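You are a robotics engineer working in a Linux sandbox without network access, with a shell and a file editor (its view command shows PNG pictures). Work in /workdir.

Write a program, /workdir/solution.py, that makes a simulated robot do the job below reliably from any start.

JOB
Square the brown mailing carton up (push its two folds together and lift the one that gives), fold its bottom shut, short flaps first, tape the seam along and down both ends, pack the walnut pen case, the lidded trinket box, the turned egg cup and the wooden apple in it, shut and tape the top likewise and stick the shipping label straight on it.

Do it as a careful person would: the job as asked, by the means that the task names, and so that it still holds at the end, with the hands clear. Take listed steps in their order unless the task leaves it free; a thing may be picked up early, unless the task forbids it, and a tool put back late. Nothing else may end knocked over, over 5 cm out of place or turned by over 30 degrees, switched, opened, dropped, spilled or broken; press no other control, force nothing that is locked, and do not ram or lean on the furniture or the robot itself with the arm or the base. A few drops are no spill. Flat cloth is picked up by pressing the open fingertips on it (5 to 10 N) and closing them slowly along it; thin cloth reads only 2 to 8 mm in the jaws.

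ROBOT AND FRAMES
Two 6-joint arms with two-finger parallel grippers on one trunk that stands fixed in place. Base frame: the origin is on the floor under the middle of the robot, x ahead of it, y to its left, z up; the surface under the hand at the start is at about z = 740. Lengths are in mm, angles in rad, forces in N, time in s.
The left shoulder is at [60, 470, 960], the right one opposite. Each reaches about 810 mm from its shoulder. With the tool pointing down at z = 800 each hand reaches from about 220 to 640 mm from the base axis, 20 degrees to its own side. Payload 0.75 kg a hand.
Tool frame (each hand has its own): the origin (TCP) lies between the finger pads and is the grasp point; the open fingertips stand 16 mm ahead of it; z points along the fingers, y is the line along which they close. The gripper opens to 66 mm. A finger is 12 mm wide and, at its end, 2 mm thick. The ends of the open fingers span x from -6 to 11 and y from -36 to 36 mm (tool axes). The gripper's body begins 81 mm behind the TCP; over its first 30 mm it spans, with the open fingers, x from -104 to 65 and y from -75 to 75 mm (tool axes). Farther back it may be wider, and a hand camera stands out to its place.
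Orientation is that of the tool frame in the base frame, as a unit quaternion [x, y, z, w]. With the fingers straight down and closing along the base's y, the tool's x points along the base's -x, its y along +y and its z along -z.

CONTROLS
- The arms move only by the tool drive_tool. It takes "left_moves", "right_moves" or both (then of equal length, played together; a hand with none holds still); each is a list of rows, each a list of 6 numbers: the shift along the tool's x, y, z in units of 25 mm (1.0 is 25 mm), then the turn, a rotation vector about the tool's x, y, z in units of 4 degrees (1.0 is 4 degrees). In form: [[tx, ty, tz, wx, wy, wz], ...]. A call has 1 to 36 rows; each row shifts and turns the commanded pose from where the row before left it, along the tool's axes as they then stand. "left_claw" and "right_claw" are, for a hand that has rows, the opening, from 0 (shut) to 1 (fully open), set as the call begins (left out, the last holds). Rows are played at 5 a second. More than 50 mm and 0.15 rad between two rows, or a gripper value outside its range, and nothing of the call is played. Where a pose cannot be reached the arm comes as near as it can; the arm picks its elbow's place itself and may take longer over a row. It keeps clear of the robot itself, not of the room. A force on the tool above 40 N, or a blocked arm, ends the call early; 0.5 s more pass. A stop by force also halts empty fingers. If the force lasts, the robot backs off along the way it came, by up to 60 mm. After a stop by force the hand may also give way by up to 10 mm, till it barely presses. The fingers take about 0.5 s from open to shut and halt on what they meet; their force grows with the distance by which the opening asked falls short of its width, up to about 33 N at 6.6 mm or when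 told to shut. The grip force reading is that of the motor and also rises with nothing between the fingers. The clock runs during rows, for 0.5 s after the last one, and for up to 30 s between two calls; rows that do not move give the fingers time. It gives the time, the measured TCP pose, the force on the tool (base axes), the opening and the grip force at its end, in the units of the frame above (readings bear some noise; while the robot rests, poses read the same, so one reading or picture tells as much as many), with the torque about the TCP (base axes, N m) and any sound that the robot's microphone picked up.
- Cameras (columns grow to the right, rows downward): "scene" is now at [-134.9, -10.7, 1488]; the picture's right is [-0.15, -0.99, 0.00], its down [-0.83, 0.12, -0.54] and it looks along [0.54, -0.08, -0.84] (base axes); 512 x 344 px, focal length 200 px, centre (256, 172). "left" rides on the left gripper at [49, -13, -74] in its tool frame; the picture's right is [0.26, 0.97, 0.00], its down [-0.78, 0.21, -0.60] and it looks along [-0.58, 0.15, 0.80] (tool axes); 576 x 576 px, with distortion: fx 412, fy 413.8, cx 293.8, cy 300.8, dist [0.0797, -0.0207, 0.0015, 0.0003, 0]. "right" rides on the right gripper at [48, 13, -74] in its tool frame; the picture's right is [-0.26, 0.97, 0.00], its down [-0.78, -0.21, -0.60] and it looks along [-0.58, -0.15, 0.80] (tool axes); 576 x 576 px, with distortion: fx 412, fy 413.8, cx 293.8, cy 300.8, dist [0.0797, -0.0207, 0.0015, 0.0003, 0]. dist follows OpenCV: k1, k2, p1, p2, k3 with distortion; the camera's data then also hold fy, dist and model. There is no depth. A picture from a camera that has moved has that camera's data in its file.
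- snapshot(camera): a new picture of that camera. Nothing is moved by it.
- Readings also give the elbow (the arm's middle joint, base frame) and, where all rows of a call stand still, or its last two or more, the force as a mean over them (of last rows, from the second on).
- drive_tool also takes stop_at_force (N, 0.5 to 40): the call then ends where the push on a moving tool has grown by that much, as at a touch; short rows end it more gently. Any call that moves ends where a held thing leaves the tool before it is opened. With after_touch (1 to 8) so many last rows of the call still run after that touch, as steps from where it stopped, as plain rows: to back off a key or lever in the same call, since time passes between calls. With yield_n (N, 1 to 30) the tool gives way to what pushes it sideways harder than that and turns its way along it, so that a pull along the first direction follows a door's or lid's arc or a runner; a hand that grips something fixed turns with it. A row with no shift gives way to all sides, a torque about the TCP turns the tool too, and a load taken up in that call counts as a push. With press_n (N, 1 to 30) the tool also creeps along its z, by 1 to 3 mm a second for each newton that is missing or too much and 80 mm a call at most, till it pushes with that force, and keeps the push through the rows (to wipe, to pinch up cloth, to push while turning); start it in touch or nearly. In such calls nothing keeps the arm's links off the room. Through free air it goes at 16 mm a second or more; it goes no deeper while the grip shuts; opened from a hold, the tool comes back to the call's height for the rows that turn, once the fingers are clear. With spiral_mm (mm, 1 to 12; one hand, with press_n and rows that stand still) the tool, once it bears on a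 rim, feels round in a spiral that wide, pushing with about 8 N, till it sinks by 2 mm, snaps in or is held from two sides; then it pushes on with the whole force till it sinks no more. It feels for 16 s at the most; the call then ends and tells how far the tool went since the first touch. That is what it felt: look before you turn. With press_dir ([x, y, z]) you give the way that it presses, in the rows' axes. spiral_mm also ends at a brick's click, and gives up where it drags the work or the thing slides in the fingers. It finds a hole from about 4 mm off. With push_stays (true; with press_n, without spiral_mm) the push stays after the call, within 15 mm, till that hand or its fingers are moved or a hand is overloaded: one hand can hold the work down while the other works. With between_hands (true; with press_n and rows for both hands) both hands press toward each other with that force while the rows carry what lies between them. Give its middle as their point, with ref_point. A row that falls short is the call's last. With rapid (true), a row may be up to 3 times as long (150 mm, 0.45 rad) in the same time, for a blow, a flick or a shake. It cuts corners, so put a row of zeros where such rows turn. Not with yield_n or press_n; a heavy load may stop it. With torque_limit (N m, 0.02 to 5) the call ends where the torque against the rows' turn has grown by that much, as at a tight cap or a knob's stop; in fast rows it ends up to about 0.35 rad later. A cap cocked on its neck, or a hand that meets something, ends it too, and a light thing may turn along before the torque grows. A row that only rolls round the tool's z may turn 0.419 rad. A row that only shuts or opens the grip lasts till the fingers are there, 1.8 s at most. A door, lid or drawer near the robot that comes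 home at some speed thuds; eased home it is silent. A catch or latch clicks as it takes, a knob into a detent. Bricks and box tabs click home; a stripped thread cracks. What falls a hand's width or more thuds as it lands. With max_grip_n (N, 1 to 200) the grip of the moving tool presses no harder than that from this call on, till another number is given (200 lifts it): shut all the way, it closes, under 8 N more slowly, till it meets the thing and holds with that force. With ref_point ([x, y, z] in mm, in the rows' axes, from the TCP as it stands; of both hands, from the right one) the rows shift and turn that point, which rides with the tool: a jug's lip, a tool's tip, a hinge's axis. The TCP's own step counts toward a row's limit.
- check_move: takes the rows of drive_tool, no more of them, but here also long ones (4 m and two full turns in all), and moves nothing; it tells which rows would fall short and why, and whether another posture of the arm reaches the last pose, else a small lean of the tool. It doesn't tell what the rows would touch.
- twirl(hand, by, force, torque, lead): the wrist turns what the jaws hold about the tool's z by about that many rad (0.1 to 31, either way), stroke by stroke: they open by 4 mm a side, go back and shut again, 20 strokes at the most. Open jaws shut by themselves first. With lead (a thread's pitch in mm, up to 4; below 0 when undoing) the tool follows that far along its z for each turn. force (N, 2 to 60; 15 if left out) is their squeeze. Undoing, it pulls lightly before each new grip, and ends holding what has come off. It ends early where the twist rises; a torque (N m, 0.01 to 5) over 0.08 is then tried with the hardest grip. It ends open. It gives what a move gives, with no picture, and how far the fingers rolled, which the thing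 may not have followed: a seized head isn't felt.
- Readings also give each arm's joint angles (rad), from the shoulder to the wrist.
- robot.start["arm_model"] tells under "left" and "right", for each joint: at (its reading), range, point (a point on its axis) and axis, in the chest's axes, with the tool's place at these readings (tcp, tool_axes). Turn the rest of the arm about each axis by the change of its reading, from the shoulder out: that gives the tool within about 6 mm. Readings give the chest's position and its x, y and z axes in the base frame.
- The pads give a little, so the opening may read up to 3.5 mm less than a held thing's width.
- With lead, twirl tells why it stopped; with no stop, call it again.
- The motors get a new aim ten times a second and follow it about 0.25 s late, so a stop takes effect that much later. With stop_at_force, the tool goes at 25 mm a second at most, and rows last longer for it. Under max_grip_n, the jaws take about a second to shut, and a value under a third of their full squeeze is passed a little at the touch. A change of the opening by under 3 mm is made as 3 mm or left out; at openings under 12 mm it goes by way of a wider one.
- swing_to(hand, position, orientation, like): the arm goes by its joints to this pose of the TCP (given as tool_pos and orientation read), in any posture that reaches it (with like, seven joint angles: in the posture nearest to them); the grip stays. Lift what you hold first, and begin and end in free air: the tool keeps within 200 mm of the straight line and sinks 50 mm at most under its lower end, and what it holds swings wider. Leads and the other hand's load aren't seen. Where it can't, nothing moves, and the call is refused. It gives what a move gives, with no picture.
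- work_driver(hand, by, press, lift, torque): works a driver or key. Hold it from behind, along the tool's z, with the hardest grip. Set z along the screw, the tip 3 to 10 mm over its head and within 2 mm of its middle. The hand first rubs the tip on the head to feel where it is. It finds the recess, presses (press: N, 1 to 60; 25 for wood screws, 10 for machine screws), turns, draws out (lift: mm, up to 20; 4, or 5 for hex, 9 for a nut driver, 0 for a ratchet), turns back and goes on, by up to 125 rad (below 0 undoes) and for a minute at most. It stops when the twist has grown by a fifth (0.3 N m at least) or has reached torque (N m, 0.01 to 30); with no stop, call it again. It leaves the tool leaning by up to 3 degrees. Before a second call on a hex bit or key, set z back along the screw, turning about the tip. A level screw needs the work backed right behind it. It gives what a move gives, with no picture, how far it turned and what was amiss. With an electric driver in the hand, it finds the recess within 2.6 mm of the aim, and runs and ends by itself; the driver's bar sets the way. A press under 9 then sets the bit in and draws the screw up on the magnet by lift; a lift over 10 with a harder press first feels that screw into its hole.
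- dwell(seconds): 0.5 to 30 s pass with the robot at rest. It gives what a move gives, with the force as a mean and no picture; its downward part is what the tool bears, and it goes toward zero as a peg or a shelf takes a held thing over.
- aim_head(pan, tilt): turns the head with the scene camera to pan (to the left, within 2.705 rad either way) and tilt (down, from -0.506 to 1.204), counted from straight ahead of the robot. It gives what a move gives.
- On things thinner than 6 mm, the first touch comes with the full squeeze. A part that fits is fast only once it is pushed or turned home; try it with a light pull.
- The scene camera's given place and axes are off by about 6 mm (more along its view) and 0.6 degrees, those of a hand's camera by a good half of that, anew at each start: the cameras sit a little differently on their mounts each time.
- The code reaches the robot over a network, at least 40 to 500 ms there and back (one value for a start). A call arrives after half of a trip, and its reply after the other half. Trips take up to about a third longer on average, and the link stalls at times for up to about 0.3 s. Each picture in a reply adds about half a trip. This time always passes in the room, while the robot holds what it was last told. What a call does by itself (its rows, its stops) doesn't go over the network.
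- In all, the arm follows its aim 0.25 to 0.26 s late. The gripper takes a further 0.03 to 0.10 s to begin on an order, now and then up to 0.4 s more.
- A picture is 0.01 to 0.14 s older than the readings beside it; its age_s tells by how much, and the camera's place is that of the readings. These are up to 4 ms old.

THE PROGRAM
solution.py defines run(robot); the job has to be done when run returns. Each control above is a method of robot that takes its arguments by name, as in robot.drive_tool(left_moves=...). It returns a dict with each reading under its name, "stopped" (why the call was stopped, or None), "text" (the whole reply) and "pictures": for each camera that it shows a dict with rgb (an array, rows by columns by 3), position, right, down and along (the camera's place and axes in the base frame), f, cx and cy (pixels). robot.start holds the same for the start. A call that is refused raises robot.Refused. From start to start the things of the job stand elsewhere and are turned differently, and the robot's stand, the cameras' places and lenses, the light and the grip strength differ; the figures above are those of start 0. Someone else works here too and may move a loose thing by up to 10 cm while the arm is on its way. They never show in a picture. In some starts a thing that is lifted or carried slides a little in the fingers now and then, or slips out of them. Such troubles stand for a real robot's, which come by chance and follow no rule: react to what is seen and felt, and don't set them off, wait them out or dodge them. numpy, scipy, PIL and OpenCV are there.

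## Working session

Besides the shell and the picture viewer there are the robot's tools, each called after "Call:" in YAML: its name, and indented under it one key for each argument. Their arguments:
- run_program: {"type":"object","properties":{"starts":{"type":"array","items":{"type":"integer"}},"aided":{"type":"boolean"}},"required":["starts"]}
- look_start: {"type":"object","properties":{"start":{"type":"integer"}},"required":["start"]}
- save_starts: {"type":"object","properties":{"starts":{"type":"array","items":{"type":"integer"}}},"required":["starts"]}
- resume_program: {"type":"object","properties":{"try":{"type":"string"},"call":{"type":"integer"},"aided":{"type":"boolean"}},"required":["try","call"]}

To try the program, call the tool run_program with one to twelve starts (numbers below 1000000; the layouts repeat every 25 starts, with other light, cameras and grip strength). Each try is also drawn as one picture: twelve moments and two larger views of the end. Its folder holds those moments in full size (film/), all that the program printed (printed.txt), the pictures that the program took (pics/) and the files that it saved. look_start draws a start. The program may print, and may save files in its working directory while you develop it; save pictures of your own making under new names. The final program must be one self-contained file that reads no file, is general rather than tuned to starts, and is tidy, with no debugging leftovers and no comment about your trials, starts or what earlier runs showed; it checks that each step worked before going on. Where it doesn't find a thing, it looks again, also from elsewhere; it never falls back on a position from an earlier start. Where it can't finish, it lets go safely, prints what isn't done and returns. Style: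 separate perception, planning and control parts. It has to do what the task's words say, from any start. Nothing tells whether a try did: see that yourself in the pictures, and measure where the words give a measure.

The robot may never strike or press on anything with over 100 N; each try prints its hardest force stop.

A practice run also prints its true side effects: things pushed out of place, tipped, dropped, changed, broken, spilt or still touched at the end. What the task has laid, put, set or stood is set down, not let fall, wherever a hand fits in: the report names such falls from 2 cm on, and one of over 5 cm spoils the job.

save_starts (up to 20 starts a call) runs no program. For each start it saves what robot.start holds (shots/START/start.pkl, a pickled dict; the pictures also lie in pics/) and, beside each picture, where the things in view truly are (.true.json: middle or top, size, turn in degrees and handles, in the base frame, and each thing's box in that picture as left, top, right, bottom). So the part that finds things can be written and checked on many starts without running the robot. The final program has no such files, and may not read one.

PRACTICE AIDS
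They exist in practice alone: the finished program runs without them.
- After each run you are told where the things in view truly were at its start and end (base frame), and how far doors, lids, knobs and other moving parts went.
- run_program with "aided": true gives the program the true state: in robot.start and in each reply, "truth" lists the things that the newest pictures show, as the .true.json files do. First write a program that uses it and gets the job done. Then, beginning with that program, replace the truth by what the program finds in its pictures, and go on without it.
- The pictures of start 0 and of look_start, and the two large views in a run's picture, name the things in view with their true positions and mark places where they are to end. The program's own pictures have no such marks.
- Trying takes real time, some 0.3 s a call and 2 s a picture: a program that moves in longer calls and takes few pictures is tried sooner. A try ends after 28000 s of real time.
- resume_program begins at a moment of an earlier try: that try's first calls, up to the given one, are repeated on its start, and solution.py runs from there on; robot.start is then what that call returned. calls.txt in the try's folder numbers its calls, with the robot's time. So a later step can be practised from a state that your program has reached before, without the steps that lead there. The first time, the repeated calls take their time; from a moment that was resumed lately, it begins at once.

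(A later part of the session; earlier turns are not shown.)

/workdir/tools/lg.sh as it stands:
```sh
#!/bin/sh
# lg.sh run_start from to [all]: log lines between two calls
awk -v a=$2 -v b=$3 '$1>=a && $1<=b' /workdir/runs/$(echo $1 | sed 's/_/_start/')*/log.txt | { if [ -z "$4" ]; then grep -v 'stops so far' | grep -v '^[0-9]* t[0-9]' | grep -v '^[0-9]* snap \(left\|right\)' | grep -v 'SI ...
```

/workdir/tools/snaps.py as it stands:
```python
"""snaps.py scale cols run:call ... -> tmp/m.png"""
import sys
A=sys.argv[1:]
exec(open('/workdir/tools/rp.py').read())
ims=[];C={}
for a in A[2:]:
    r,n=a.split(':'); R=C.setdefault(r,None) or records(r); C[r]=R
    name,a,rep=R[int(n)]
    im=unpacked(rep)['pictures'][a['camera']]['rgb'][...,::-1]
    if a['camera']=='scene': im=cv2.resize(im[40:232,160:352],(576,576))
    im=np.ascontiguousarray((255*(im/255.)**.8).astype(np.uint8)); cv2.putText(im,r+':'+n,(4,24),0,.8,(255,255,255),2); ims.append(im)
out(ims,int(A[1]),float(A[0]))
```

Call:
run_program:
  starts: [150,151,152,153,154,155,156,157,158,159,160,161]
  aided: true

```text
start 150: the program ran to its end; ended at 2128 s after 1201 calls; force stops 0; side effects: none; picture: runs/091_start150/film.png
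truly, at the start (base frame, mm): brown mailing carton middle [449.0, -189.0, 742.0], turned -115.0 degrees; walnut pen case middle [636.0, -228.0, 753.0], turned 27.0 degrees; brown mailing carton inside top [409.0, -170.0, 813.0], turned -115.0 degrees; lidded trinket box middle [300.0, 0.0, 761.0], turned -50.0 degrees; turned egg cup middle [515.0, -1.0, 761.0], turned 166.0 degrees; wooden apple middle [427.0, 49.0, 760.0], turned -76.0 degrees; shipping label middle [596.0, 50.0, 815.0], turned -96.0 degrees; brown mailing carton back bottom flap middle [312.0, -280.0, 751.0], turned to 0.0 degrees (shut 90.0, open 0.0); brown mailing carton front bottom flap middle [371.0, -153.0, 742.0], turned to 0.0 degrees (shut 90.0, open 0.0); brown mailing carton back wall middle [390.0, -316.0, 751.0], turned to 178.0 degrees (shut 90.0, open 0.0); brown mailing carton left bottom flap middle [389.0, -123.0, 748.0], turned to 0.0 degrees (shut 90.0, open 0.0); brown mailing carton left wall middle [464.0, -157.0, 748.0], turned to 2.0 degrees (shut 90.0, open 0.0); brown mailing carton back top flap middle [468.0, -353.0, 751.0], turned to 0.0 degrees (shut 90.0, open 0.0); brown mailing carton front top flap middle [527.0, -226.0, 742.0], turned to 0.0 degrees (shut 90.0, open 0.0); brown mailing carton left top flap middle [539.0, -192.0, 748.0], turned to 0.0 degrees (shut 90.0, open 0.0); label feeder middle [629.0, 46.0, 777.0], turned -96.0 degrees
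truly, at the end (base frame, mm): brown mailing carton middle [340.0, -133.0, 792.0], turned 135.0 degrees; shipping label middle [414.0, -60.0, 845.0], turned -135.0 degrees
truly, parts that move: brown mailing carton back bottom flap turns from 90 (shut) to 0 (open) degrees: 0 at the start, -0.3 to 90.3 on the way, 90 at the end; brown mailing carton front bottom flap turns from 90 (shut) to 0 (open) degrees: 0 at the start, -1 to 90.3 on the way, 90 at the end; brown mailing carton back wall turns from 90 (shut) to 0 (open) degrees: 178 at the start, 45 to 178 on the way, 90.5 at the end; brown mailing carton left bottom flap turns from 90 (shut) to 0 (open) degrees: 0 at the start, 0 to 97.1 on the way, 89.7 at the end; brown mailing carton left wall turns from 90 (shut) to 0 (open) degrees: 2 at the start, 2 to 135 on the way, 89.5 at the end; brown mailing carton back top flap turns from 90 (shut) to 0 (open) degrees: 0 at the start, -122.8 to 90.3 on the way, 90.2 at the end; brown mailing carton front top flap turns from 90 (shut) to 0 (open) degrees: 0 at the start, -115.3 to 90.3 on the way, 90.1 at the end; brown mailing carton left top flap turns from 90 (shut) to 0 (open) degrees: 0 at the start, 0 to 100.5 on the way, 89.8 at the end
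Trouble with the step 'make room': a move was stopped (stopped in row 9 (right hand): the held thing left the tool; the commanded pose is now the measured one).
failed at call 102
Trouble with the step 'tape the top': the tape isn't on all of the seam.
failed at call 929
ended at call 1201

start 151: the program ran to its end; ended at 2069 s after 1174 calls; force stops 0; side effects: none; picture: runs/091_start151/film.png
truly, at the start (base frame, mm): brown mailing carton middle [393.0, -180.0, 742.0], turned -66.0 degrees; walnut pen case middle [486.0, 65.0, 753.0], turned -18.0 degrees; brown mailing carton inside top [352.0, -198.0, 813.0], turned -66.0 degrees; lidded trinket box middle [303.0, 81.0, 761.0], turned -113.0 degrees; turned egg cup middle [611.0, -51.0, 761.0], turned 85.0 degrees; wooden apple middle [428.0, 153.0, 760.0], turned -6.0 degrees; shipping label middle [649.0, 86.0, 815.0], turned -80.0 degrees; brown mailing carton back wall middle [450.0, -308.0, 751.0], turned to 178.0 degrees (shut 90.0, open 0.0); brown mailing carton back top flap middle [529.0, -273.0, 751.0], turned to 0.0 degrees (shut 90.0, open 0.0); brown mailing carton back bottom flap middle [371.0, -343.0, 751.0], turned to 0.0 degrees (shut 90.0, open 0.0); brown mailing carton front top flap middle [472.0, -145.0, 742.0], turned to 0.0 degrees (shut 90.0, open 0.0); brown mailing carton left wall middle [379.0, -148.0, 748.0], turned to 2.0 degrees (shut 90.0, open 0.0); brown mailing carton front bottom flap middle [314.0, -215.0, 742.0], turned to 0.0 degrees (shut 90.0, open 0.0); red tape gun middle [477.0, -533.0, 769.0], turned -2.0 degrees; brown mailing carton left top flap middle [454.0, -115.0, 748.0], turned to 0.0 degrees (shut 90.0, open 0.0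); brown mailing carton left bottom flap middle [304.0, -181.0, 748.0], turned to 0.0 degrees (shut 90.0, open 0.0)
truly, at the end (base frame, mm): brown mailing carton middle [433.0, -29.0, 792.0], turned -48.0 degrees; shipping label middle [407.0, -55.0, 845.0], turned -137.0 degrees
truly, parts that move: brown mailing carton back wall turns from 90 (shut) to 0 (open) degrees: 178 at the start, 45 to 178 on the way, 90.1 at the end; brown mailing carton back top flap turns from 90 (shut) to 0 (open) degrees: 0 at the start, -124 to 90.3 on the way, 90.2 at the end; brown mailing carton back bottom flap turns from 90 (shut) to 0 (open) degrees: 0 at the start, -0.8 to 90.3 on the way, 90.1 at the end; brown mailing carton front top flap turns from 90 (shut) to 0 (open) degrees: 0 at the start, -118 to 90.3 on the way, 90.2 at the end; brown mailing carton left wall turns from 90 (shut) to 0 (open) degrees: 2 at the start, 2 to 135 on the way, 89.9 at the end; brown mailing carton front bottom flap turns from 90 (shut) to 0 (open) degrees: 0 at the start, -1.4 to 90.3 on the way, 90 at the end; brown mailing carton left top flap turns from 90 (shut) to 0 (open) degrees: 0 at the start, 0 to 103.5 on the way, 89.9 at the end; brown mailing carton left bottom flap turns from 90 (shut) to 0 (open) degrees: 0 at the start, 0 to 96.1 on the way, 89.7 at the end
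Trouble with the step 'make room': the apple has been moved.
failed at call 82
Trouble with the step 'make room': the apple has been moved.
failed at call 103
Trouble with the step 'tape the bottom': there is no room or reach to tape the seam.
failed at call 473
ended at call 1174

start 152: the program ran to its end; ended at 2183 s after 1093 calls; force stops 0; side effects: none; picture: runs/091_start152/film.png
truly, at the start (base frame, mm): brown mailing carton middle [427.0, -62.0, 742.0], turned -106.0 degrees; walnut pen case middle [642.0, -150.0, 753.0], turned -83.0 degrees; brown mailing carton inside top [384.0, -50.0, 813.0], turned -106.0 degrees; lidded trinket box middle [454.0, 193.0, 761.0], turned 31.0 degrees; turned egg cup middle [445.0, 114.0, 761.0], turned 172.0 degrees; wooden apple middle [282.0, 46.0, 760.0], turned -121.0 degrees; shipping label middle [599.0, 88.0, 815.0], turned -76.0 degrees; brown mailing carton back bottom flap middle [305.0, -172.0, 751.0], turned to 0.0 degrees (shut 90.0, open 0.0); brown mailing carton front bottom flap middle [344.0, -38.0, 742.0], turned to 0.0 degrees (shut 90.0, open 0.0); brown mailing carton back wall middle [388.0, -197.0, 751.0], turned to 178.0 degrees (shut 90.0, open 0.0); brown mailing carton left bottom flap middle [358.0, -6.0, 748.0], turned to 0.0 degrees (shut 90.0, open 0.0); brown mailing carton left wall middle [437.0, -29.0, 748.0], turned to 2.0 degrees (shut 90.0, open 0.0); brown mailing carton back top flap middle [471.0, -221.0, 751.0], turned to 0.0 degrees (shut 90.0, open 0.0); brown mailing carton front top flap middle [510.0, -87.0, 742.0], turned to 0.0 degrees (shut 90.0, open 0.0); brown mailing carton left top flap middle [516.0, -52.0, 748.0], turned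 to 0.0 degrees (shut 90.0, open 0.0); label feeder middle [631.0, 96.0, 777.0], turned -76.0 degrees
truly, at the end (base frame, mm): brown mailing carton middle [435.0, -31.0, 792.0], turned -48.0 degrees; shipping label middle [408.0, -57.0, 845.0], turned -137.0 degrees; red tape gun middle [436.0, -527.0, 769.0], turned 1.0 degrees
truly, parts that move: brown mailing carton back bottom flap turns from 90 (shut) to 0 (open) degrees: 0 at the start, -0.4 to 90.3 on the way, 90.1 at the end; brown mailing carton front bottom flap turns from 90 (shut) to 0 (open) degrees: 0 at the start, -2.1 to 90.3 on the way, 90 at the end; brown mailing carton back wall turns from 90 (shut) to 0 (open) degrees: 178 at the start, 45 to 178 on the way, 90.1 at the end; brown mailing carton left bottom flap turns from 90 (shut) to 0 (open) degrees: 0 at the start, 0 to 100.7 on the way, 89.7 at the end; brown mailing carton left wall turns from 90 (shut) to 0 (open) degrees: 2 at the start, 2 to 135 on the way, 89.9 at the end; brown mailing carton back top flap turns from 90 (shut) to 0 (open) degrees: 0 at the start, -121.5 to 90.4 on the way, 90.2 at the end; brown mailing carton front top flap turns from 90 (shut) to 0 (open) degrees: 0 at the start, -116 to 90.3 on the way, 90.2 at the end; brown mailing carton left top flap turns from 90 (shut) to 0 (open) degrees: 0 at the start, 0 to 102.7 on the way, 89.9 at the end
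Trouble with the step 'pack the apple': the apple has been moved.
failed at call 740
ended at call 1093

start 153: the program ran to its end; ended at 1814 s after 1117 calls; force stops 0; side effects: none; picture: runs/091_start153/film.png
truly, at the start (base frame, mm): brown mailing carton middle [357.0, -112.0, 742.0], turned -61.0 degrees; walnut pen case middle [577.0, -130.0, 753.0], turned -55.0 degrees; brown mailing carton inside top [317.0, -133.0, 813.0], turned -61.0 degrees; lidded trinket box middle [305.0, 161.0, 761.0], turned 131.0 degrees; turned egg cup middle [545.0, -10.0, 761.0], turned -87.0 degrees; wooden apple middle [452.0, 149.0, 760.0], turned 133.0 degrees; shipping label middle [580.0, 135.0, 815.0], turned -84.0 degrees; brown mailing carton back bottom flap middle [348.0, -276.0, 751.0], turned to 0.0 degrees (shut 90.0, open 0.0); brown mailing carton back wall middle [424.0, -235.0, 751.0], turned to 178.0 degrees (shut 90.0, open 0.0); brown mailing carton front bottom flap middle [281.0, -153.0, 742.0], turned to 0.0 degrees (shut 90.0, open 0.0); brown mailing carton left bottom flap middle [267.0, -121.0, 748.0], turned to 0.0 degrees (shut 90.0, open 0.0); brown mailing carton left wall middle [340.0, -81.0, 748.0], turned to 2.0 degrees (shut 90.0, open 0.0); brown mailing carton back top flap middle [499.0, -193.0, 751.0], turned to 0.0 degrees (shut 90.0, open 0.0); brown mailing carton left top flap middle [412.0, -41.0, 748.0], turned to 0.0 degrees (shut 90.0, open 0.0); brown mailing carton front top flap middle [432.0, -70.0, 742.0], turned to 0.0 degrees (shut 90.0, open 0.0); red tape gun middle [465.0, -439.0, 769.0], turned 29.0 degrees
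truly, at the end (base frame, mm): brown mailing carton middle [431.0, -32.0, 792.0], turned -47.0 degrees; shipping label middle [403.0, -61.0, 845.0], turned -136.0 degrees
truly, parts that move: brown mailing carton back bottom flap turns from 90 (shut) to 0 (open) degrees: 0 at the start, 0 to 90.3 on the way, 90.1 at the end; brown mailing carton back wall turns from 90 (shut) to 0 (open) degrees: 178 at the start, 45 to 178 on the way, 89.4 at the end; brown mailing carton front bottom flap turns from 90 (shut) to 0 (open) degrees: 0 at the start, 0 to 90.3 on the way, 90 at the end; brown mailing carton left bottom flap turns from 90 (shut) to 0 (open) degrees: 0 at the start, 0 to 99.1 on the way, 89.7 at the end; brown mailing carton left wall turns from 90 (shut) to 0 (open) degrees: 2 at the start, 2 to 135 on the way, 90.6 at the end; brown mailing carton back top flap turns from 90 (shut) to 0 (open) degrees: 0 at the start, -122.9 to 90.4 on the way, 90.2 at the end; brown mailing carton left top flap turns from 90 (shut) to 0 (open) degrees: 0 at the start, 0 to 102.9 on the way, 89.9 at the end; brown mailing carton front top flap turns from 90 (shut) to 0 (open) degrees: 0 at the start, -115.7 to 90.3 on the way, 90.3 at the end
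ended at call 1117

start 154: the program ran to its end; ended at 1909 s after 1121 calls; force stops 0; side effects: none; picture: runs/091_start154/film.png
truly, at the start (base frame, mm): brown mailing carton middle [405.0, -150.0, 742.0], turned -90.0 degrees; walnut pen case middle [667.0, -227.0, 753.0], turned -71.0 degrees; brown mailing carton inside top [360.0, -150.0, 813.0], turned -90.0 degrees; lidded trinket box middle [514.0, 12.0, 761.0], turned -66.0 degrees; turned egg cup middle [420.0, 12.0, 761.0], turned 89.0 degrees; wooden apple middle [360.0, 170.0, 760.0], turned -154.0 degrees; shipping label middle [598.0, 80.0, 815.0], turned -90.0 degrees; brown mailing carton left wall middle [405.0, -115.0, 748.0], turned to 2.0 degrees (shut 90.0, open 0.0); brown mailing carton front bottom flap middle [319.0, -150.0, 742.0], turned to 0.0 degrees (shut 90.0, open 0.0); brown mailing carton left bottom flap middle [323.0, -115.0, 748.0], turned to 0.0 degrees (shut 90.0, open 0.0); brown mailing carton back wall middle [405.0, -290.0, 751.0], turned to 178.0 degrees (shut 90.0, open 0.0); brown mailing carton back bottom flap middle [319.0, -290.0, 751.0], turned to 0.0 degrees (shut 90.0, open 0.0); brown mailing carton left top flap middle [487.0, -115.0, 748.0], turned to 0.0 degrees (shut 90.0, open 0.0); brown mailing carton front top flap middle [491.0, -150.0, 742.0], turned to 0.0 degrees (shut 90.0, open 0.0); brown mailing carton back top flap middle [491.0, -290.0, 751.0], turned to 0.0 degrees (shut 90.0, open 0.0); label feeder middle [631.0, 80.0, 777.0], turned -90.0 degrees
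truly, at the end (base frame, mm): brown mailing carton middle [432.0, -30.0, 792.0], turned -49.0 degrees; shipping label middle [403.0, -57.0, 845.0], turned -138.0 degrees
truly, parts that move: brown mailing carton left wall turns from 90 (shut) to 0 (open) degrees: 2 at the start, 2 to 135 on the way, 89.8 at the end; brown mailing carton front bottom flap turns from 90 (shut) to 0 (open) degrees: 0 at the start, -1.2 to 90.4 on the way, 90 at the end; brown mailing carton left bottom flap turns from 90 (shut) to 0 (open) degrees: 0 at the start, -0.6 to 98.6 on the way, 89.7 at the end; brown mailing carton back wall turns from 90 (shut) to 0 (open) degrees: 178 at the start, 45 to 178 on the way, 90.2 at the end; brown mailing carton back bottom flap turns from 90 (shut) to 0 (open) degrees: 0 at the start, -0.3 to 90.3 on the way, 90 at the end; brown mailing carton left top flap turns from 90 (shut) to 0 (open) degrees: 0 at the start, 0 to 101.3 on the way, 89.9 at the end; brown mailing carton front top flap turns from 90 (shut) to 0 (open) degrees: 0 at the start, -120.6 to 90.3 on the way, 90.2 at the end; brown mailing carton back top flap turns from 90 (shut) to 0 (open) degrees: 0 at the start, -120.7 to 90.4 on the way, 90.2 at the end
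Trouble with the step 'tape the bottom': the tape gun has slid in the fingers.
failed at call 411
ended at call 1121

start 155: the program ran to its end; ended at 2092 s after 1044 calls; force stops 0; side effects: none; picture: runs/091_start155/film.png
truly, at the start (base frame, mm): brown mailing carton middle [401.0, -196.0, 742.0], turned -92.0 degrees; walnut pen case middle [604.0, -166.0, 753.0], turned 149.0 degrees; brown mailing carton inside top [356.0, -195.0, 813.0], turned -92.0 degrees; lidded trinket box middle [313.0, 18.0, 761.0], turned -132.0 degrees; turned egg cup middle [569.0, 111.0, 761.0], turned -31.0 degrees; wooden apple middle [409.0, 2.0, 760.0], turned -87.0 degrees; shipping label middle [560.0, 2.0, 815.0], turned -90.0 degrees; brown mailing carton back wall middle [396.0, -336.0, 751.0], turned to 178.0 degrees (shut 90.0, open 0.0); brown mailing carton back bottom flap middle [310.0, -333.0, 751.0], turned to 0.0 degrees (shut 90.0, open 0.0); brown mailing carton left wall middle [402.0, -161.0, 748.0], turned to 2.0 degrees (shut 90.0, open 0.0); brown mailing carton back top flap middle [483.0, -338.0, 751.0], turned to 0.0 degrees (shut 90.0, open 0.0); brown mailing carton front bottom flap middle [314.0, -193.0, 742.0], turned to 0.0 degrees (shut 90.0, open 0.0); brown mailing carton left bottom flap middle [319.0, -158.0, 748.0], turned to 0.0 degrees (shut 90.0, open 0.0); brown mailing carton front top flap middle [487.0, -198.0, 742.0], turned to 0.0 degrees (shut 90.0, open 0.0); brown mailing carton left top flap middle [484.0, -163.0, 748.0], turned to 0.0 degrees (shut 90.0, open 0.0); label feeder middle [593.0, 3.0, 777.0], turned -90.0 degrees
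truly, at the end (base frame, mm): brown mailing carton middle [436.0, -33.0, 792.0], turned -48.0 degrees; shipping label middle [408.0, -60.0, 845.0], turned -138.0 degrees; red tape gun middle [383.0, -590.0, 769.0], turned 12.0 degrees
truly, parts that move: brown mailing carton back wall turns from 90 (shut) to 0 (open) degrees: 178 at the start, 45 to 178 on the way, 89.6 at the end; brown mailing carton back bottom flap turns from 90 (shut) to 0 (open) degrees: 0 at the start, 0 to 90.3 on the way, 90.1 at the end; brown mailing carton left wall turns from 90 (shut) to 0 (open) degrees: 2 at the start, 2 to 135 on the way, 90.4 at the end; brown mailing carton back top flap turns from 90 (shut) to 0 (open) degrees: 0 at the start, -127.7 to 90.4 on the way, 90.2 at the end; brown mailing carton front bottom flap turns from 90 (shut) to 0 (open) degrees: 0 at the start, 0 to 90.4 on the way, 90 at the end; brown mailing carton left bottom flap turns from 90 (shut) to 0 (open) degrees: 0 at the start, 0 to 96.4 on the way, 89.7 at the end; brown mailing carton front top flap turns from 90 (shut) to 0 (open) degrees: 0 at the start, -106.3 to 90.3 on the way, 90.3 at the end; brown mailing carton left top flap turns from 90 (shut) to 0 (open) degrees: 0 at the start, 0 to 104.9 on the way, 89.9 at the end
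Trouble with the step 'pack the trinket box': a move was stopped (stopped in row 6 (right hand): the held thing left the tool; the commanded pose is now the measured one).
failed at call 626
ended at call 1044

start 156: the program ran to its end; ended at 803 s after 436 calls; force stops 0; side effects: none; picture: runs/091_start156/film.png
truly, at the start (base frame, mm): brown mailing carton middle [405.0, -150.0, 742.0], turned -90.0 degrees; walnut pen case middle [634.0, -157.0, 753.0], turned -132.0 degrees; brown mailing carton inside top [360.0, -150.0, 813.0], turned -90.0 degrees; lidded trinket box middle [290.0, 33.0, 761.0], turned 28.0 degrees; turned egg cup middle [325.0, 128.0, 761.0], turned 39.0 degrees; wooden apple middle [458.0, 154.0, 760.0], turned 101.0 degrees; shipping label middle [598.0, 80.0, 815.0], turned -90.0 degrees; brown mailing carton back bottom flap middle [319.0, -290.0, 751.0], turned to 0.0 degrees (shut 90.0, open 0.0); brown mailing carton back wall middle [405.0, -290.0, 751.0], turned to 178.0 degrees (shut 90.0, open 0.0); brown mailing carton front bottom flap middle [319.0, -150.0, 742.0], turned to 0.0 degrees (shut 90.0, open 0.0); brown mailing carton left bottom flap middle [323.0, -115.0, 748.0], turned to 0.0 degrees (shut 90.0, open 0.0); brown mailing carton left wall middle [405.0, -115.0, 748.0], turned to 2.0 degrees (shut 90.0, open 0.0); brown mailing carton back top flap middle [491.0, -290.0, 751.0], turned to 0.0 degrees (shut 90.0, open 0.0); brown mailing carton front top flap middle [491.0, -150.0, 742.0], turned to 0.0 degrees (shut 90.0, open 0.0); brown mailing carton left top flap middle [487.0, -115.0, 748.0], turned to 0.0 degrees (shut 90.0, open 0.0); label feeder middle [631.0, 80.0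, 777.0], turned -90.0 degrees
truly, at the end (base frame, mm): brown mailing carton middle [405.0, -150.0, 742.0], turned -90.0 degrees; walnut pen case middle [399.0, -648.0, 753.0], turned 1.0 degrees; brown mailing carton inside top [360.0, -150.0, 813.0], turned -90.0 degrees; lidded trinket box middle [557.0, -450.0, 761.0], turned 43.0 degrees; turned egg cup middle [599.0, -395.0, 761.0], turned -111.0 degrees; wooden apple middle [496.0, 118.0, 760.0], turned 101.0 degrees; shipping label middle [598.0, 80.0, 815.0], turned -90.0 degrees; red tape gun middle [434.0, -526.0, 769.0], turned 10.0 degrees
truly, parts that move: brown mailing carton back bottom flap turns from 90 (shut) to 0 (open) degrees: 0 at the start, 0 to 0 on the way, 0 at the end; brown mailing carton back wall turns from 90 (shut) to 0 (open) degrees: 178 at the start, 178 to 178 on the way, 178 at the end; brown mailing carton front bottom flap turns from 90 (shut) to 0 (open) degrees: 0 at the start, 0 to 0 on the way, 0 at the end; brown mailing carton left bottom flap turns from 90 (shut) to 0 (open) degrees: 0 at the start, 0 to 0 on the way, 0 at the end; brown mailing carton left wall turns from 90 (shut) to 0 (open) degrees: 2 at the start, 2 to 2 on the way, 2 at the end; brown mailing carton back top flap turns from 90 (shut) to 0 (open) degrees: 0 at the start, 0 to 0 on the way, 0 at the end; brown mailing carton front top flap turns from 90 (shut) to 0 (open) degrees: 0 at the start, 0 to 0 on the way, 0 at the end; brown mailing carton left top flap turns from 90 (shut) to 0 (open) degrees: 0 at the start, 0 to 0 on the way, 0 at the end
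Trouble with the step 'make room': the trinket box has been moved.
failed at call 71
Trouble with the step 'make room': a move was stopped (stopped in row 5 (right hand): the held thing left the tool; the commanded pose is now the measured one).
failed at call 158
Trouble with the step 'make room': the right arm can't pass [505. 123. 767.].
failed at call 223
Trouble with the step 'make room': the right arm can't pass [505. 123. 767.].
failed at call 268
Trouble with the step 'make room': the right arm can't pass [504. 122. 767.].
failed at call 309
Trouble with the step 'make room': the right arm can't pass [505. 123. 767.].
failed at call 348
Trouble with the step 'make room': the right arm can't pass [504. 122. 767.].
failed at call 389
Trouble with the step 'make room': the right arm can't pass [505. 124. 767.].
failed at call 429
Not done from make room call 436

start 157: the program ran to its end; ended at 1713 s after 1021 calls; force stops 0; side effects: none; picture: runs/091_start157/film.png
truly, at the start (base frame, mm): brown mailing carton middle [393.0, -261.0, 742.0], turned -94.0 degrees; walnut pen case middle [596.0, -255.0, 753.0], turned -87.0 degrees; brown mailing carton inside top [348.0, -258.0, 813.0], turned -94.0 degrees; lidded trinket box middle [382.0, 25.0, 761.0], turned 18.0 degrees; turned egg cup middle [281.0, -94.0, 761.0], turned 19.0 degrees; wooden apple middle [401.0, -84.0, 760.0], turned -66.0 degrees; shipping label middle [554.0, -49.0, 815.0], turned -83.0 degrees; brown mailing carton back wall middle [383.0, -401.0, 751.0], turned to 178.0 degrees (shut 90.0, open 0.0); brown mailing carton back bottom flap middle [297.0, -395.0, 751.0], turned to 0.0 degrees (shut 90.0, open 0.0); brown mailing carton back top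 flap middle [469.0, -407.0, 751.0], turned to 0.0 degrees (shut 90.0, open 0.0); brown mailing carton front bottom flap middle [306.0, -255.0, 742.0], turned to 0.0 degrees (shut 90.0, open 0.0); red tape gun middle [472.0, -601.0, 769.0], turned 5.0 degrees; brown mailing carton left bottom flap middle [313.0, -221.0, 748.0], turned to 0.0 degrees (shut 90.0, open 0.0); brown mailing carton left wall middle [395.0, -226.0, 748.0], turned to 2.0 degrees (shut 90.0, open 0.0); brown mailing carton front top flap middle [479.0, -267.0, 742.0], turned to 0.0 degrees (shut 90.0, open 0.0); brown mailing carton left top flap middle [477.0, -232.0, 748.0], turned to 0.0 degrees (shut 90.0, open 0.0)
truly, at the end (base frame, mm): brown mailing carton middle [440.0, -33.0, 792.0], turned -47.0 degrees; shipping label middle [410.0, -59.0, 845.0], turned -137.0 degrees
truly, parts that move: brown mailing carton back wall turns from 90 (shut) to 0 (open) degrees: 178 at the start, 45 to 178 on the way, 89.9 at the end; brown mailing carton back bottom flap turns from 90 (shut) to 0 (open) degrees: 0 at the start, -0.5 to 90.3 on the way, 90 at the end; brown mailing carton back top flap turns from 90 (shut) to 0 (open) degrees: 0 at the start, -100 to 90.3 on the way, 90.2 at the end; brown mailing carton front bottom flap turns from 90 (shut) to 0 (open) degrees: 0 at the start, -1.9 to 90.3 on the way, 90 at the end; brown mailing carton left bottom flap turns from 90 (shut) to 0 (open) degrees: 0 at the start, 0 to 97.4 on the way, 89.7 at the end; brown mailing carton left wall turns from 90 (shut) to 0 (open) degrees: 2 at the start, 2 to 135 on the way, 90.1 at the end; brown mailing carton front top flap turns from 90 (shut) to 0 (open) degrees: 0 at the start, -107.9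 to 90.3 on the way, 90.2 at the end; brown mailing carton left top flap turns from 90 (shut) to 0 (open) degrees: 0 at the start, 0 to 103.3 on the way, 89.9 at the end
Trouble with the step 'spread the flaps': the flaps don't stay spread.
failed at call 563
ended at call 1021

start 158: the program ran to its end; ended at 2253 s after 1332 calls; force stops 0; side effects: none; picture: runs/091_start158/film.png
truly, at the start (base frame, mm): brown mailing carton middle [381.0, -166.0, 742.0], turned -73.0 degrees; walnut pen case middle [608.0, -129.0, 753.0], turned -177.0 degrees; brown mailing carton inside top [338.0, -179.0, 813.0], turned -73.0 degrees; lidded trinket box middle [348.0, 94.0, 761.0], turned 77.0 degrees; turned egg cup middle [297.0, 12.0, 761.0], turned -122.0 degrees; wooden apple middle [465.0, 20.0, 760.0], turned 117.0 degrees; shipping label middle [610.0, 31.0, 815.0], turned -84.0 degrees; brown mailing carton back wall middle [421.0, -300.0, 751.0], turned to 178.0 degrees (shut 90.0, open 0.0); brown mailing carton left wall middle [371.0, -132.0, 748.0], turned to 2.0 degrees (shut 90.0, open 0.0); red tape gun middle [424.0, -500.0, 769.0], turned 13.0 degrees; brown mailing carton left top flap middle [450.0, -109.0, 748.0], turned to 0.0 degrees (shut 90.0, open 0.0); brown mailing carton back top flap middle [504.0, -275.0, 751.0], turned to 0.0 degrees (shut 90.0, open 0.0); brown mailing carton back bottom flap middle [338.0, -325.0, 751.0], turned to 0.0 degrees (shut 90.0, open 0.0); brown mailing carton left bottom flap middle [292.0, -156.0, 748.0], turned to 0.0 degrees (shut 90.0, open 0.0); brown mailing carton front top flap middle [464.0, -141.0, 742.0], turned to 0.0 degrees (shut 90.0, open 0.0); brown mailing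 carton front bottom flap middle [298.0, -191.0, 742.0], turned to 0.0 degrees (shut 90.0, open 0.0)
truly, at the end (base frame, mm): brown mailing carton middle [327.0, -128.0, 792.0], turned 132.0 degrees; shipping label middle [405.0, -58.0, 845.0], turned -138.0 degrees; red tape gun middle [429.0, -504.0, 769.0], turned 12.0 degrees
truly, parts that move: brown mailing carton back wall turns from 90 (shut) to 0 (open) degrees: 178 at the start, 45 to 178 on the way, 88.7 at the end; brown mailing carton left wall turns from 90 (shut) to 0 (open) degrees: 2 at the start, 2 to 135 on the way, 91.3 at the end; brown mailing carton left top flap turns from 90 (shut) to 0 (open) degrees: 0 at the start, 0 to 101 on the way, 89.9 at the end; brown mailing carton back top flap turns from 90 (shut) to 0 (open) degrees: 0 at the start, -119 to 90.3 on the way, 90.2 at the end; brown mailing carton back bottom flap turns from 90 (shut) to 0 (open) degrees: 0 at the start, 0 to 90.3 on the way, 90 at the end; brown mailing carton left bottom flap turns from 90 (shut) to 0 (open) degrees: 0 at the start, 0 to 97.6 on the way, 89.7 at the end; brown mailing carton front top flap turns from 90 (shut) to 0 (open) degrees: 0 at the start, -118.8 to 90.3 on the way, 90.1 at the end; brown mailing carton front bottom flap turns from 90 (shut) to 0 (open) degrees: 0 at the start, 0 to 90.3 on the way, 90 at the end
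Trouble with the step 'tape the bottom': the roller doesn't run along the seam.
failed at call 421
Trouble with the step 'tape the top': the tape isn't on all of the seam.
failed at call 1035
ended at call 1332

start 159: the program ran to its end; ended at 1664 s after 1013 calls; force stops 0; side effects: none; picture: runs/091_start159/film.png
truly, at the start (base frame, mm): brown mailing carton middle [353.0, -177.0, 742.0], turned -95.0 degrees; walnut pen case middle [643.0, -124.0, 753.0], turned -120.0 degrees; brown mailing carton inside top [308.0, -173.0, 813.0], turned -95.0 degrees; lidded trinket box middle [434.0, 142.0, 761.0], turned -147.0 degrees; turned egg cup middle [303.0, 91.0, 761.0], turned 168.0 degrees; wooden apple middle [388.0, 54.0, 760.0], turned 106.0 degrees; shipping label middle [638.0, 89.0, 815.0], turned -68.0 degrees; brown mailing carton back wall middle [340.0, -317.0, 751.0], turned to 178.0 degrees (shut 90.0, open 0.0); brown mailing carton left wall middle [356.0, -142.0, 748.0], turned to 2.0 degrees (shut 90.0, open 0.0); brown mailing carton front top flap middle [439.0, -185.0, 742.0], turned to 0.0 degrees (shut 90.0, open 0.0); brown mailing carton left top flap middle [438.0, -150.0, 748.0], turned to 0.0 degrees (shut 90.0, open 0.0); brown mailing carton back top flap middle [426.0, -325.0, 751.0], turned to 0.0 degrees (shut 90.0, open 0.0); brown mailing carton left bottom flap middle [274.0, -135.0, 748.0], turned to 0.0 degrees (shut 90.0, open 0.0); brown mailing carton front bottom flap middle [267.0, -169.0, 742.0], turned to 0.0 degrees (shut 90.0, open 0.0); brown mailing carton back bottom flap middle [254.0, -309.0, 751.0], turned to 0.0 degrees (shut 90.0, open 0.0); label feeder middle [669.0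, 102.0, 777.0], turned -68.0 degrees
truly, at the end (base frame, mm): brown mailing carton middle [444.0, -23.0, 792.0], turned -47.0 degrees; shipping label middle [421.0, -49.0, 845.0], turned -137.0 degrees
truly, parts that move: brown mailing carton back wall turns from 90 (shut) to 0 (open) degrees: 178 at the start, 45 to 178 on the way, 90.4 at the end; brown mailing carton left wall turns from 90 (shut) to 0 (open) degrees: 2 at the start, 2 to 135 on the way, 89.6 at the end; brown mailing carton front top flap turns from 90 (shut) to 0 (open) degrees: 0 at the start, -114.7 to 90.3 on the way, 90.2 at the end; brown mailing carton left top flap turns from 90 (shut) to 0 (open) degrees: 0 at the start, 0 to 99.8 on the way, 89.9 at the end; brown mailing carton back top flap turns from 90 (shut) to 0 (open) degrees: 0 at the start, -121.6 to 90.3 on the way, 90.2 at the end; brown mailing carton left bottom flap turns from 90 (shut) to 0 (open) degrees: 0 at the start, -0.2 to 97 on the way, 89.8 at the end; brown mailing carton front bottom flap turns from 90 (shut) to 0 (open) degrees: 0 at the start, -1.3 to 90.3 on the way, 90 at the end; brown mailing carton back bottom flap turns from 90 (shut) to 0 (open) degrees: 0 at the start, -1.5 to 90.3 on the way, 90.1 at the end
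Trouble with the step 'make room': a hand is held up.
failed at call 96
ended at call 1013

start 160: the program ran to its end; ended at 1540 s after 1012 calls; force stops 0; side effects: none; picture: runs/091_start160/film.png
truly, at the start (base frame, mm): brown mailing carton middle [373.0, -149.0, 742.0], turned -80.0 degrees; walnut pen case middle [657.0, -160.0, 753.0], turned -100.0 degrees; brown mailing carton inside top [329.0, -156.0, 813.0], turned -80.0 degrees; lidded trinket box middle [325.0, 135.0, 761.0], turned -115.0 degrees; turned egg cup middle [635.0, 125.0, 761.0], turned -127.0 degrees; wooden apple middle [493.0, 60.0, 760.0], turned 128.0 degrees; shipping label middle [589.0, 12.0, 815.0], turned -98.0 degrees; brown mailing carton back wall middle [397.0, -287.0, 751.0], turned to 178.0 degrees (shut 90.0, open 0.0); brown mailing carton back top flap middle [482.0, -272.0, 751.0], turned to 0.0 degrees (shut 90.0, open 0.0); brown mailing carton back bottom flap middle [312.0, -301.0, 751.0], turned to 0.0 degrees (shut 90.0, open 0.0); brown mailing carton front top flap middle [459.0, -134.0, 742.0], turned to 0.0 degrees (shut 90.0, open 0.0); red tape gun middle [454.0, -483.0, 769.0], turned 19.0 degrees; brown mailing carton left wall middle [368.0, -114.0, 748.0], turned to 2.0 degrees (shut 90.0, open 0.0); brown mailing carton front bottom flap middle [288.0, -163.0, 742.0], turned to 0.0 degrees (shut 90.0, open 0.0); brown mailing carton left top flap middle [449.0, -100.0, 748.0], turned to 0.0 degrees (shut 90.0, open 0.0); brown mailing carton left bottom flap middle [286.0, -128.0, 748.0], turned to 0.0 degrees (shut 90.0, open 0.0)
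truly, at the end (base frame, mm): brown mailing carton middle [431.0, -25.0, 792.0], turned -46.0 degrees; shipping label middle [406.0, -48.0, 845.0], turned -135.0 degrees; red tape gun middle [453.0, -483.0, 769.0], turned 19.0 degrees
truly, parts that move: brown mailing carton back wall turns from 90 (shut) to 0 (open) degrees: 178 at the start, 45 to 178 on the way, 90.2 at the end; brown mailing carton back top flap turns from 90 (shut) to 0 (open) degrees: 0 at the start, -120.1 to 90.3 on the way, 90.2 at the end; brown mailing carton back bottom flap turns from 90 (shut) to 0 (open) degrees: 0 at the start, 0 to 90.3 on the way, 90.1 at the end; brown mailing carton front top flap turns from 90 (shut) to 0 (open) degrees: 0 at the start, -116.8 to 90.3 on the way, 90.2 at the end; brown mailing carton left wall turns from 90 (shut) to 0 (open) degrees: 2 at the start, 2 to 135 on the way, 89.8 at the end; brown mailing carton front bottom flap turns from 90 (shut) to 0 (open) degrees: 0 at the start, 0 to 90.3 on the way, 90 at the end; brown mailing carton left top flap turns from 90 (shut) to 0 (open) degrees: 0 at the start, 0 to 100.6 on the way, 89.9 at the end; brown mailing carton left bottom flap turns from 90 (shut) to 0 (open) degrees: 0 at the start, -0.1 to 96.8 on the way, 89.7 at the end
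ended at call 1012

start 161: the program ran to its end; ended at 1995 s after 1235 calls; force stops 1, the hardest at 40 N; side effects: none; picture: runs/091_start161/film.png
truly, at the start (base frame, mm): brown mailing carton middle [410.0, -291.0, 742.0], turned -71.0 degrees; walnut pen case middle [630.0, -247.0, 753.0], turned -169.0 degrees; brown mailing carton inside top [368.0, -306.0, 813.0], turned -71.0 degrees; lidded trinket box middle [427.0, -101.0, 761.0], turned -133.0 degrees; turned egg cup middle [299.0, -24.0, 761.0], turned 43.0 degrees; wooden apple middle [432.0, 25.0, 760.0], turned -91.0 degrees; shipping label middle [574.0, -8.0, 815.0], turned -86.0 degrees; brown mailing carton left bottom flap middle [321.0, -286.0, 748.0], turned to 0.0 degrees (shut 90.0, open 0.0); brown mailing carton left wall middle [399.0, -258.0, 748.0], turned to 2.0 degrees (shut 90.0, open 0.0); brown mailing carton front bottom flap middle [329.0, -320.0, 742.0], turned to 0.0 degrees (shut 90.0, open 0.0); label feeder middle [607.0, -6.0, 777.0], turned -86.0 degrees; brown mailing carton left top flap middle [476.0, -231.0, 748.0], turned to 0.0 degrees (shut 90.0, open 0.0); brown mailing carton back bottom flap middle [376.0, -452.0, 751.0], turned to 0.0 degrees (shut 90.0, open 0.0); brown mailing carton back wall middle [457.0, -423.0, 751.0], turned to 178.0 degrees (shut 90.0, open 0.0); brown mailing carton front top flap middle [492.0, -263.0, 742.0], turned to 0.0 degrees (shut 90.0, open 0.0); brown mailing carton back top flap middle [538.0, -394.0, 751.0], turned to 0.0 degrees (shut 90.0, open 0.0)
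truly, at the end (base frame, mm): brown mailing carton middle [442.0, -27.0, 792.0], turned -48.0 degrees; shipping label middle [417.0, -50.0, 845.0], turned -137.0 degrees
truly, parts that move: brown mailing carton left bottom flap turns from 90 (shut) to 0 (open) degrees: 0 at the start, 0 to 99.1 on the way, 89.7 at the end; brown mailing carton left wall turns from 90 (shut) to 0 (open) degrees: 2 at the start, 2 to 135 on the way, 89.7 at the end; brown mailing carton front bottom flap turns from 90 (shut) to 0 (open) degrees: 0 at the start, -0.9 to 90.3 on the way, 90 at the end; brown mailing carton left top flap turns from 90 (shut) to 0 (open) degrees: 0 at the start, 0 to 99.7 on the way, 89.9 at the end; brown mailing carton back bottom flap turns from 90 (shut) to 0 (open) degrees: 0 at the start, -0.3 to 90.3 on the way, 90.1 at the end; brown mailing carton back wall turns from 90 (shut) to 0 (open) degrees: 178 at the start, 45 to 178 on the way, 90.3 at the end; brown mailing carton front top flap turns from 90 (shut) to 0 (open) degrees: 0 at the start, -105.6 to 90.3 on the way, 90.2 at the end; brown mailing carton back top flap turns from 90 (shut) to 0 (open) degrees: 0 at the start, -123.8 to 90.3 on the way, 90.2 at the end
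Trouble with the step 'make room': a move was stopped (stopped in row 5 (right hand): the force on the tool passed its limit at 40 N (the readings are from after the stop); the commanded pose is now the measured one).
failed at call 113
Trouble with the step 'tape the bottom': the tape gun has slid in the fingers.
failed at call 422
Trouble with the step 'tape the top': the tape has torn.
failed at call 1027
ended at call 1235
```

```bash
cd /workdir; W=175 tools/lg.sh 091_156 196 226 | grep -v "snap\|settle" | head -50
```

```text
196 SIGHT pen case None False [ 400. -650.] 1 1.0s
199 SIGHT pen case right False [ 400. -650.] 1 1.0s
201 SIGHT pen case right True [ 399.1 -649.9] 1 err [-4. 0.2] 0.2 age 0 0.5s
201 WORKPLACE ([], []) 0.5s
201 MOVING None 0.1s
206 TRACK fetch:2551<make_room:3202 [ 409.9 -222.5 745.9] yaw -90.2 lean 2.0 [0. 0. 0. 0.] err [ 1.6 -0.4 -0.3] spread 0.0 yaw -0.2 0.2s
207 SIGHT pen case None False [ 399.1 -649.9] 1 0.2s
208 SIGHT pen case None False [ 399.1 -649.9] 1 1.1s
211 SIGHT pen case right False [ 399.1 -649.9] 1 1.0s
213 SIGHT pen case right True [ 399.2 -649.8] 1 err [-3.9 0.3] 0.3 age 0 0.5s
213 MOVING [('right', 1, ([501.8, 118.1]), 50), ('right', 11, ([ 320., -500.]), 50)] 0.3s
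217 SIGHT apple right True [501.4 117.5] 0 err [2.3 1.5] 0.0 age 0 0.0s
217 MOVING [('right', 2, ([501.4, 117.5]), 50), ('right', 11, ([ 320., -500.]), 50)] 0.3s
222 SIGHT apple right True [507. 125.8] 0 err [7.8 9.8] 0.0 age 0 0.1s
223 PRINT Trouble with the step 'make room': the right arm can't pass [505. 123. 767.].
223 at attempt:3255 > make_room:3202 > fetch:2553 > move_item:2389 > close_in:2323 > arrive:2096 > move:2038 > straight_paths:968
223 PRINT failed at call 223
```

```bash
cd /workdir && W=175 tools/lg.sh 091_161 98 116 | grep -v "snap" | head -30; echo; W=175 tools/lg.sh 091_159 86 98 | grep -v "snap" | head -30
```

```text
99 SIGHT trinket box right True [ 423.4 -100.5] 0 err [0.2 1. ] 0.0 age 0 0.0s
113 STOP stopped in row 5 (right hand): the force on the tool passed its limit at 40 N (the readings are from after the stop); the commanded pose is now the measured one
113 PRINT Trouble with the step 'make room': a move was stopped (stopped in row 5 (right hand): the force on the tool passed its limit at 40 N (the readings are from after the
113 at attempt:3255 > make_room:3192 > clear:2532 > <genexpr>:2532 > put_aside:2516 > <genexpr>:2516 > move_item:2392 > put_down:2400 > move:2041 > follow:2005
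113 PRINT failed at call 113

93 MOVING [('right', 21, ([301.1, 89.2]), 10), ('right', 19, ([ 300., -545.]), 10)] 0.0s
96 PRINT Trouble with the step 'make room': a hand is held up.
96 at attempt:3255 > make_room:3192 > clear:2532 > <genexpr>:2532 > put_aside:2516 > <genexpr>:2516 > move_item:2385 > approach:2299 > alone:2186 > begin:2180 > settle:2079
96 PRINT failed at call 96
```

```bash
cd /workdir && cat tools/lg.sh tools/mv.sh; awk '$1>=93 && $1<=118' runs/091_start161/log.txt | grep -v snap | cut -c1-170; echo; awk '$1>=90 && $1<=99' runs/091_start159/log.txt | grep -v snap | cut -c1-170
```

```text
#!/bin/sh
# lg.sh run_start from to [all]: log lines between two calls
awk -v a=$2 -v b=$3 '$1>=a && $1<=b' /workdir/runs/$(echo $1 | sed 's/_/_start/')*/log.txt | { if [ -z "$4" ]; then grep -v 'stops so far' | grep -v '^[0-9]* t[0-9]' | grep -v '^[0-9]* snap \(left\|right\)' | grep -v 'SIGHT .* None True'; else grep -- "$4"; fi; } | sed 's/array//g; s/  */ /g' | cut -c1-${W:-200}
#!/bin/sh
# mv.sh run_start from to: all log lines, compact
awk -v a=$2 -v b=$3 '$1>=a && $1<=b' /workdir/runs/$(echo $1 | sed 's/_/_start/')*/log.txt | grep -v 'stops so far' | grep -v '^[0-9]* snap \(left\|right\)' | sed -E 's/<[a-z_]+:[0-9]+//; s/ t[0-9]+ / /; s/array//g; s/ +/ /g; s/\[ /[/g; s/ \]/]/g; s/ push \[-?0. -?0. -?0.\]//g; s/(-?[0-9]+)\.[0-9]?/\1/g; s/ \|/|/g' | cut -c1-${W:-190}
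94 t175 begin:2179<approach:2299 | r [ 423.4 -102.5  875.5] lag [-0.8  1.3 -1.5] F [ 3  4 -1] push [0. 0. 0.] gap 66.0
95 SIGHT trinket box right True [422.8 -99.9] 0 err [-0.4  1.6] 0.0 age 0 0.0s
95 MOVING [('right', 34, array([422.8, -99.9]), 0), ('right', 19, array([ 620., -395.]), 0)] 0.0s
96 t177 begin:2179<approach:2299 | r [ 420.4 -101.1  874.7] lag [-1.4  1.2 -0.7] F [ 4  4 -1] push [0. 0. 0.] gap 66.0
97 t178 close_in:2313<move_item:2389 | r [ 418.6 -101.4  814.3] lag [ 0.4  1.4 -0.3] F [1 0 2] push [0. 0. 0.] gap 66.0
98 t179 settle:2090<close_in:2314 | r [ 419.3 -100.4  813.1] lag [-0.3  0.5  0.9] F [-3 -3  1] push [0. 0. 0.] gap 66.0
99 SIGHT trinket box right True [ 423.4 -100.5] 0 err [0.2 1. ] 0.0 age 0 0.0s
100 t181 arrive:2096<close_in:2323 | r [ 419.4 -101.3  769.1] lag [-0.4  1.4 -0.1] F [0 1 2] push [0. 0. 0.] gap 66.0
101 t182 settle:2090<arrive:2099 | r [ 420.1 -102.1  768.7] lag [-1.1  2.2  0.3] F [-1 -1  1] push [0. 0. 0.] gap 66.0
102 t183 settle:2090<arrive:2099 | r [420.8 -98.9 769.6] lag [-1.8 -1.  -0.6] F [-3 -2  0] push [0. 0. 0.] gap 66.0
103 t184 settle:2090<arrive:2099 | r [ 417.4 -102.1  766.3] lag [1.6 2.2 2.7] F [0 1 0] push [0. 0. 0.] gap 66.0
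104 t184 settle:2090<arrive:2099 | r [420.2 -98.2 770.1] lag [-1.2 -1.7 -1.1] F [-3 -3  1] push [0. 0. 0.] gap 66.0
105 t186 claw:2102<grip_on:2357 | r [420.4 -98.  770.2] lag [-1.4 -1.9 -1.2] F [-1 -2  3] push [0. 0. 0.] gap 50.4
106 t187 move_item:2391<put_aside:2516 | r [421.  -97.4 814.1] lag [-2.  -2.5 -0.1] F [ 0  0 -3] push [0. 0. 0.] gap 50.4
108 t199 begin:2179<put_down:2397 | r [ 616.6 -392.8  825.2] lag [-0.3 -3.2 -1.2] F [-6 -1  0] push [0. 0. 0.] gap 50.4
109 t200 settle:2090<begin:2180 | r [ 614.2 -395.3  824.7] lag [ 2.1 -0.7 -0.7] F [ 8  2 -2] push [0. 0. 0.] gap 50.2
110 t201 put_down:2398<move_item:2392 | r [ 614.6 -396.5  804. ] lag [1.8 0.5 0. ] F [ 0 -1  1] push [0. 0. 0.] gap 50.1
111 t202 settle:2090<put_down:2399 | r [ 616.  -394.2  802.4] lag [ 0.4 -1.8  1.6] F [-7  0  0] push [0. 0. 0.] gap 50.1
112 t202 settle:2090<put_down:2399 | r [ 616.7 -395.6  803.1] lag [-0.4 -0.4  0.9] F [ 4  1 -2] push [0. 0. 0.] gap 50.1
113 STOP stopped in row 5 (right hand): the force on the tool passed its limit at 40 N (the readings are from after the stop); the commanded pose is now the measured one
113 t204 put_down:2400<move_item:2392 | r [ 617.4 -396.4  789.1] lag [0. 0. 0.] F [-2  0  1] push [0. 0. 0.] gap 46.8
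113 PRINT Trouble with the step 'make room': a move was stopped (stopped in row 5 (right hand): the force on the tool passed its limit at 40 N (the readings are from afte
113   at attempt:3255 > make_room:3192 > clear:2532 > <genexpr>:2532 > put_aside:2516 > <genexpr>:2516 > move_item:2392 > put_down:2400 > move:2041 > follow:2005
113 PRINT failed at call 113
114 t205 release:2472<attempt:3255 | r [ 618.5 -396.3  788.7] lag [-1.1 -0.1  0.4] F [7 1 1] push [0. 0. 0.] gap 46.9
115 t207 begin:2179<put_down:2397 | r [ 596.3 -338.7  827. ] lag [ 0.4  1.8 -3. ] F [ 6  2 -1] push [0. 0. 0.] gap 46.8
116 t208 settle:2090<begin:2180 | r [ 597.1 -337.2  827.2] lag [-0.4  0.3 -3.2] F [-6 -1  1] push [0. 0. 0.] gap 46.8
117 t209 settle:2090<begin:2180 | r [ 596.5 -337.1  825.3] lag [ 0.2  0.2 -1.3] F [-3 -1  1] push [0. 0. 0.] gap 46.8
118 t210 put_down:2398<release:2491 | r [ 595.9 -336.8  804.9] lag [ 0.8 -0.1 -0.9] F [2 0 1] push [0. 0. 0.] gap 46.8

90 t167 settle:2090<put_down:2399 | r [ 599.5 -421.9  805.3] lag [-0.2 -0.3 -0.9] F [ 1  0 -3] push [0. 0. 0.] gap 50.2
91 t169 put_down:2400<move_item:2392 | r [ 600.3 -421.3  771.4] lag [-1.1 -0.8 -1.5] F [-4 -1  2] push [0. 0. 0.] gap 50.2
92 t170 claw:2102<let_go:2369 | r [ 601.7 -421.2  772. ] lag [-2.5 -0.9 -2.1] F [-5 -2  2] push [0. 0. 0.] gap 60.2
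93 t172 put_down:2402<move_item:2392 | r [ 587.  -371.5  813.1] lag [-0.7 -2.6 -1.9] F [ 0 -1 -2] push [0. 0. 0.] gap 60.2
93 MOVING [('right', 21, array([301.1,  89.2]), 10), ('right', 19, array([ 300., -545.]), 10)] 0.0s
94 t177 begin:2179<approach:2299 | r [288.2  89.5 903.9] lag [ -1.6  -4.1 -17.9] F [-2 -7 -2] push [0. 0. 0.] gap 60.2
95 t178 settle:2090<begin:2180 | r [287.7  84.5 876.3] lag [-1.1  0.9  9.7] F [0 0 1] push [0. 0. 0.] gap 60.2
96 t179 settle:2090<begin:2180 | r [285.9  83.5 876.8] lag [0.7 1.8 9.2] F [4 8 0] push [0. 0. 0.] gap 60.2
96 PRINT Trouble with the step 'make room': a hand is held up.
96   at attempt:3255 > make_room:3192 > clear:2532 > <genexpr>:2532 > put_aside:2516 > <genexpr>:2516 > move_item:2385 > approach:2299 > alone:2186 > begin:2180 > settle:
96 PRINT failed at call 96
97 t180 release:2472<attempt:3255 | r [285.6  84.  878.9] lag [1.  1.3 7.2] F [ 2  7 -2] push [0. 0. 0.] gap 60.2
98 t181 claw:2102<release:2479 | r [285.3  84.2 879.4] lag [1.3 1.1 6.7] F [ 1  2 -1] push [0. 0. 0.] gap 66.0
99 t183 release:2481<attempt:3255 | r [277.4  84.6 943.3] lag [-0.9 -1.9  1.8] F [-2 -6 -1] push [0. 0. 0.] gap 66.0
```

```bash
cd /workdir && python3 tools/snaps.py 1 3 91_156:217 91_156:222 91_151:82 91_151:103 91_156:71 91_152:740; for r in 156 151 152; do grep -a "SIGHT apple\|SIGHT trinket" runs/091_start$r/log.txt | grep -a -v None | awk -v r=$r '(r==156 && $1<80)||(r==151 && $1<125)||(r==152 && $1>725 && $1<760)' | cut -c1-120; echo; done
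```

```text
49 SIGHT apple left True [459.8 152.2] 0 err [-1.3  0.3] 0.0 age 0 0.0s
53 SIGHT apple left True [459.7 152.5] 0 err [-1.4  0.6] 0.0 age 0 0.1s
66 SIGHT trinket box right True [293.6  32.8] 0 err [0.4 2. ] 0.0 age 0 0.0s
71 SIGHT trinket box right False [293.6  32.8] 0  0.1s

77 SIGHT apple right True [430.8 154.8] 0 err [0.3 2.1] 0.0 age 0 0.0s
82 SIGHT apple right True [433.5 171.3] 0 err [ 3.  18.7] 0.0 age 0 0.1s
96 SIGHT apple right True [430.9 154.9] 0 err [0.4 2.3] 0.0 age 0 0.0s
103 SIGHT apple right True [442.6 172.3] 0 err [12.1 19.7] 0.0 age 0 0.1s
118 SIGHT apple right True [430.1 156.2] 0 err [-0.4  3.6] 0.0 age 0 0.0s
123 SIGHT apple right True [430.2 154. ] 0 err [-0.3  1.4] 0.0 age 0 0.1s

733 SIGHT apple right True [ 581.9 -436.6] 15 err [0.2 1.2] 0.0 age 0 0.1s
740 SIGHT apple right True [ 642.4 -437.5] 15 err [-0.4  0.4] 0.0 age 0 0.1s
755 SIGHT apple right True [ 642.9 -437.5] 15 err [0.2 0.4] 0.0 age 0 0.1s
759 SIGHT apple right True [ 642.6 -437.5] 15 err [-0.2  0.4] 0.0 age 0 0.1s
```

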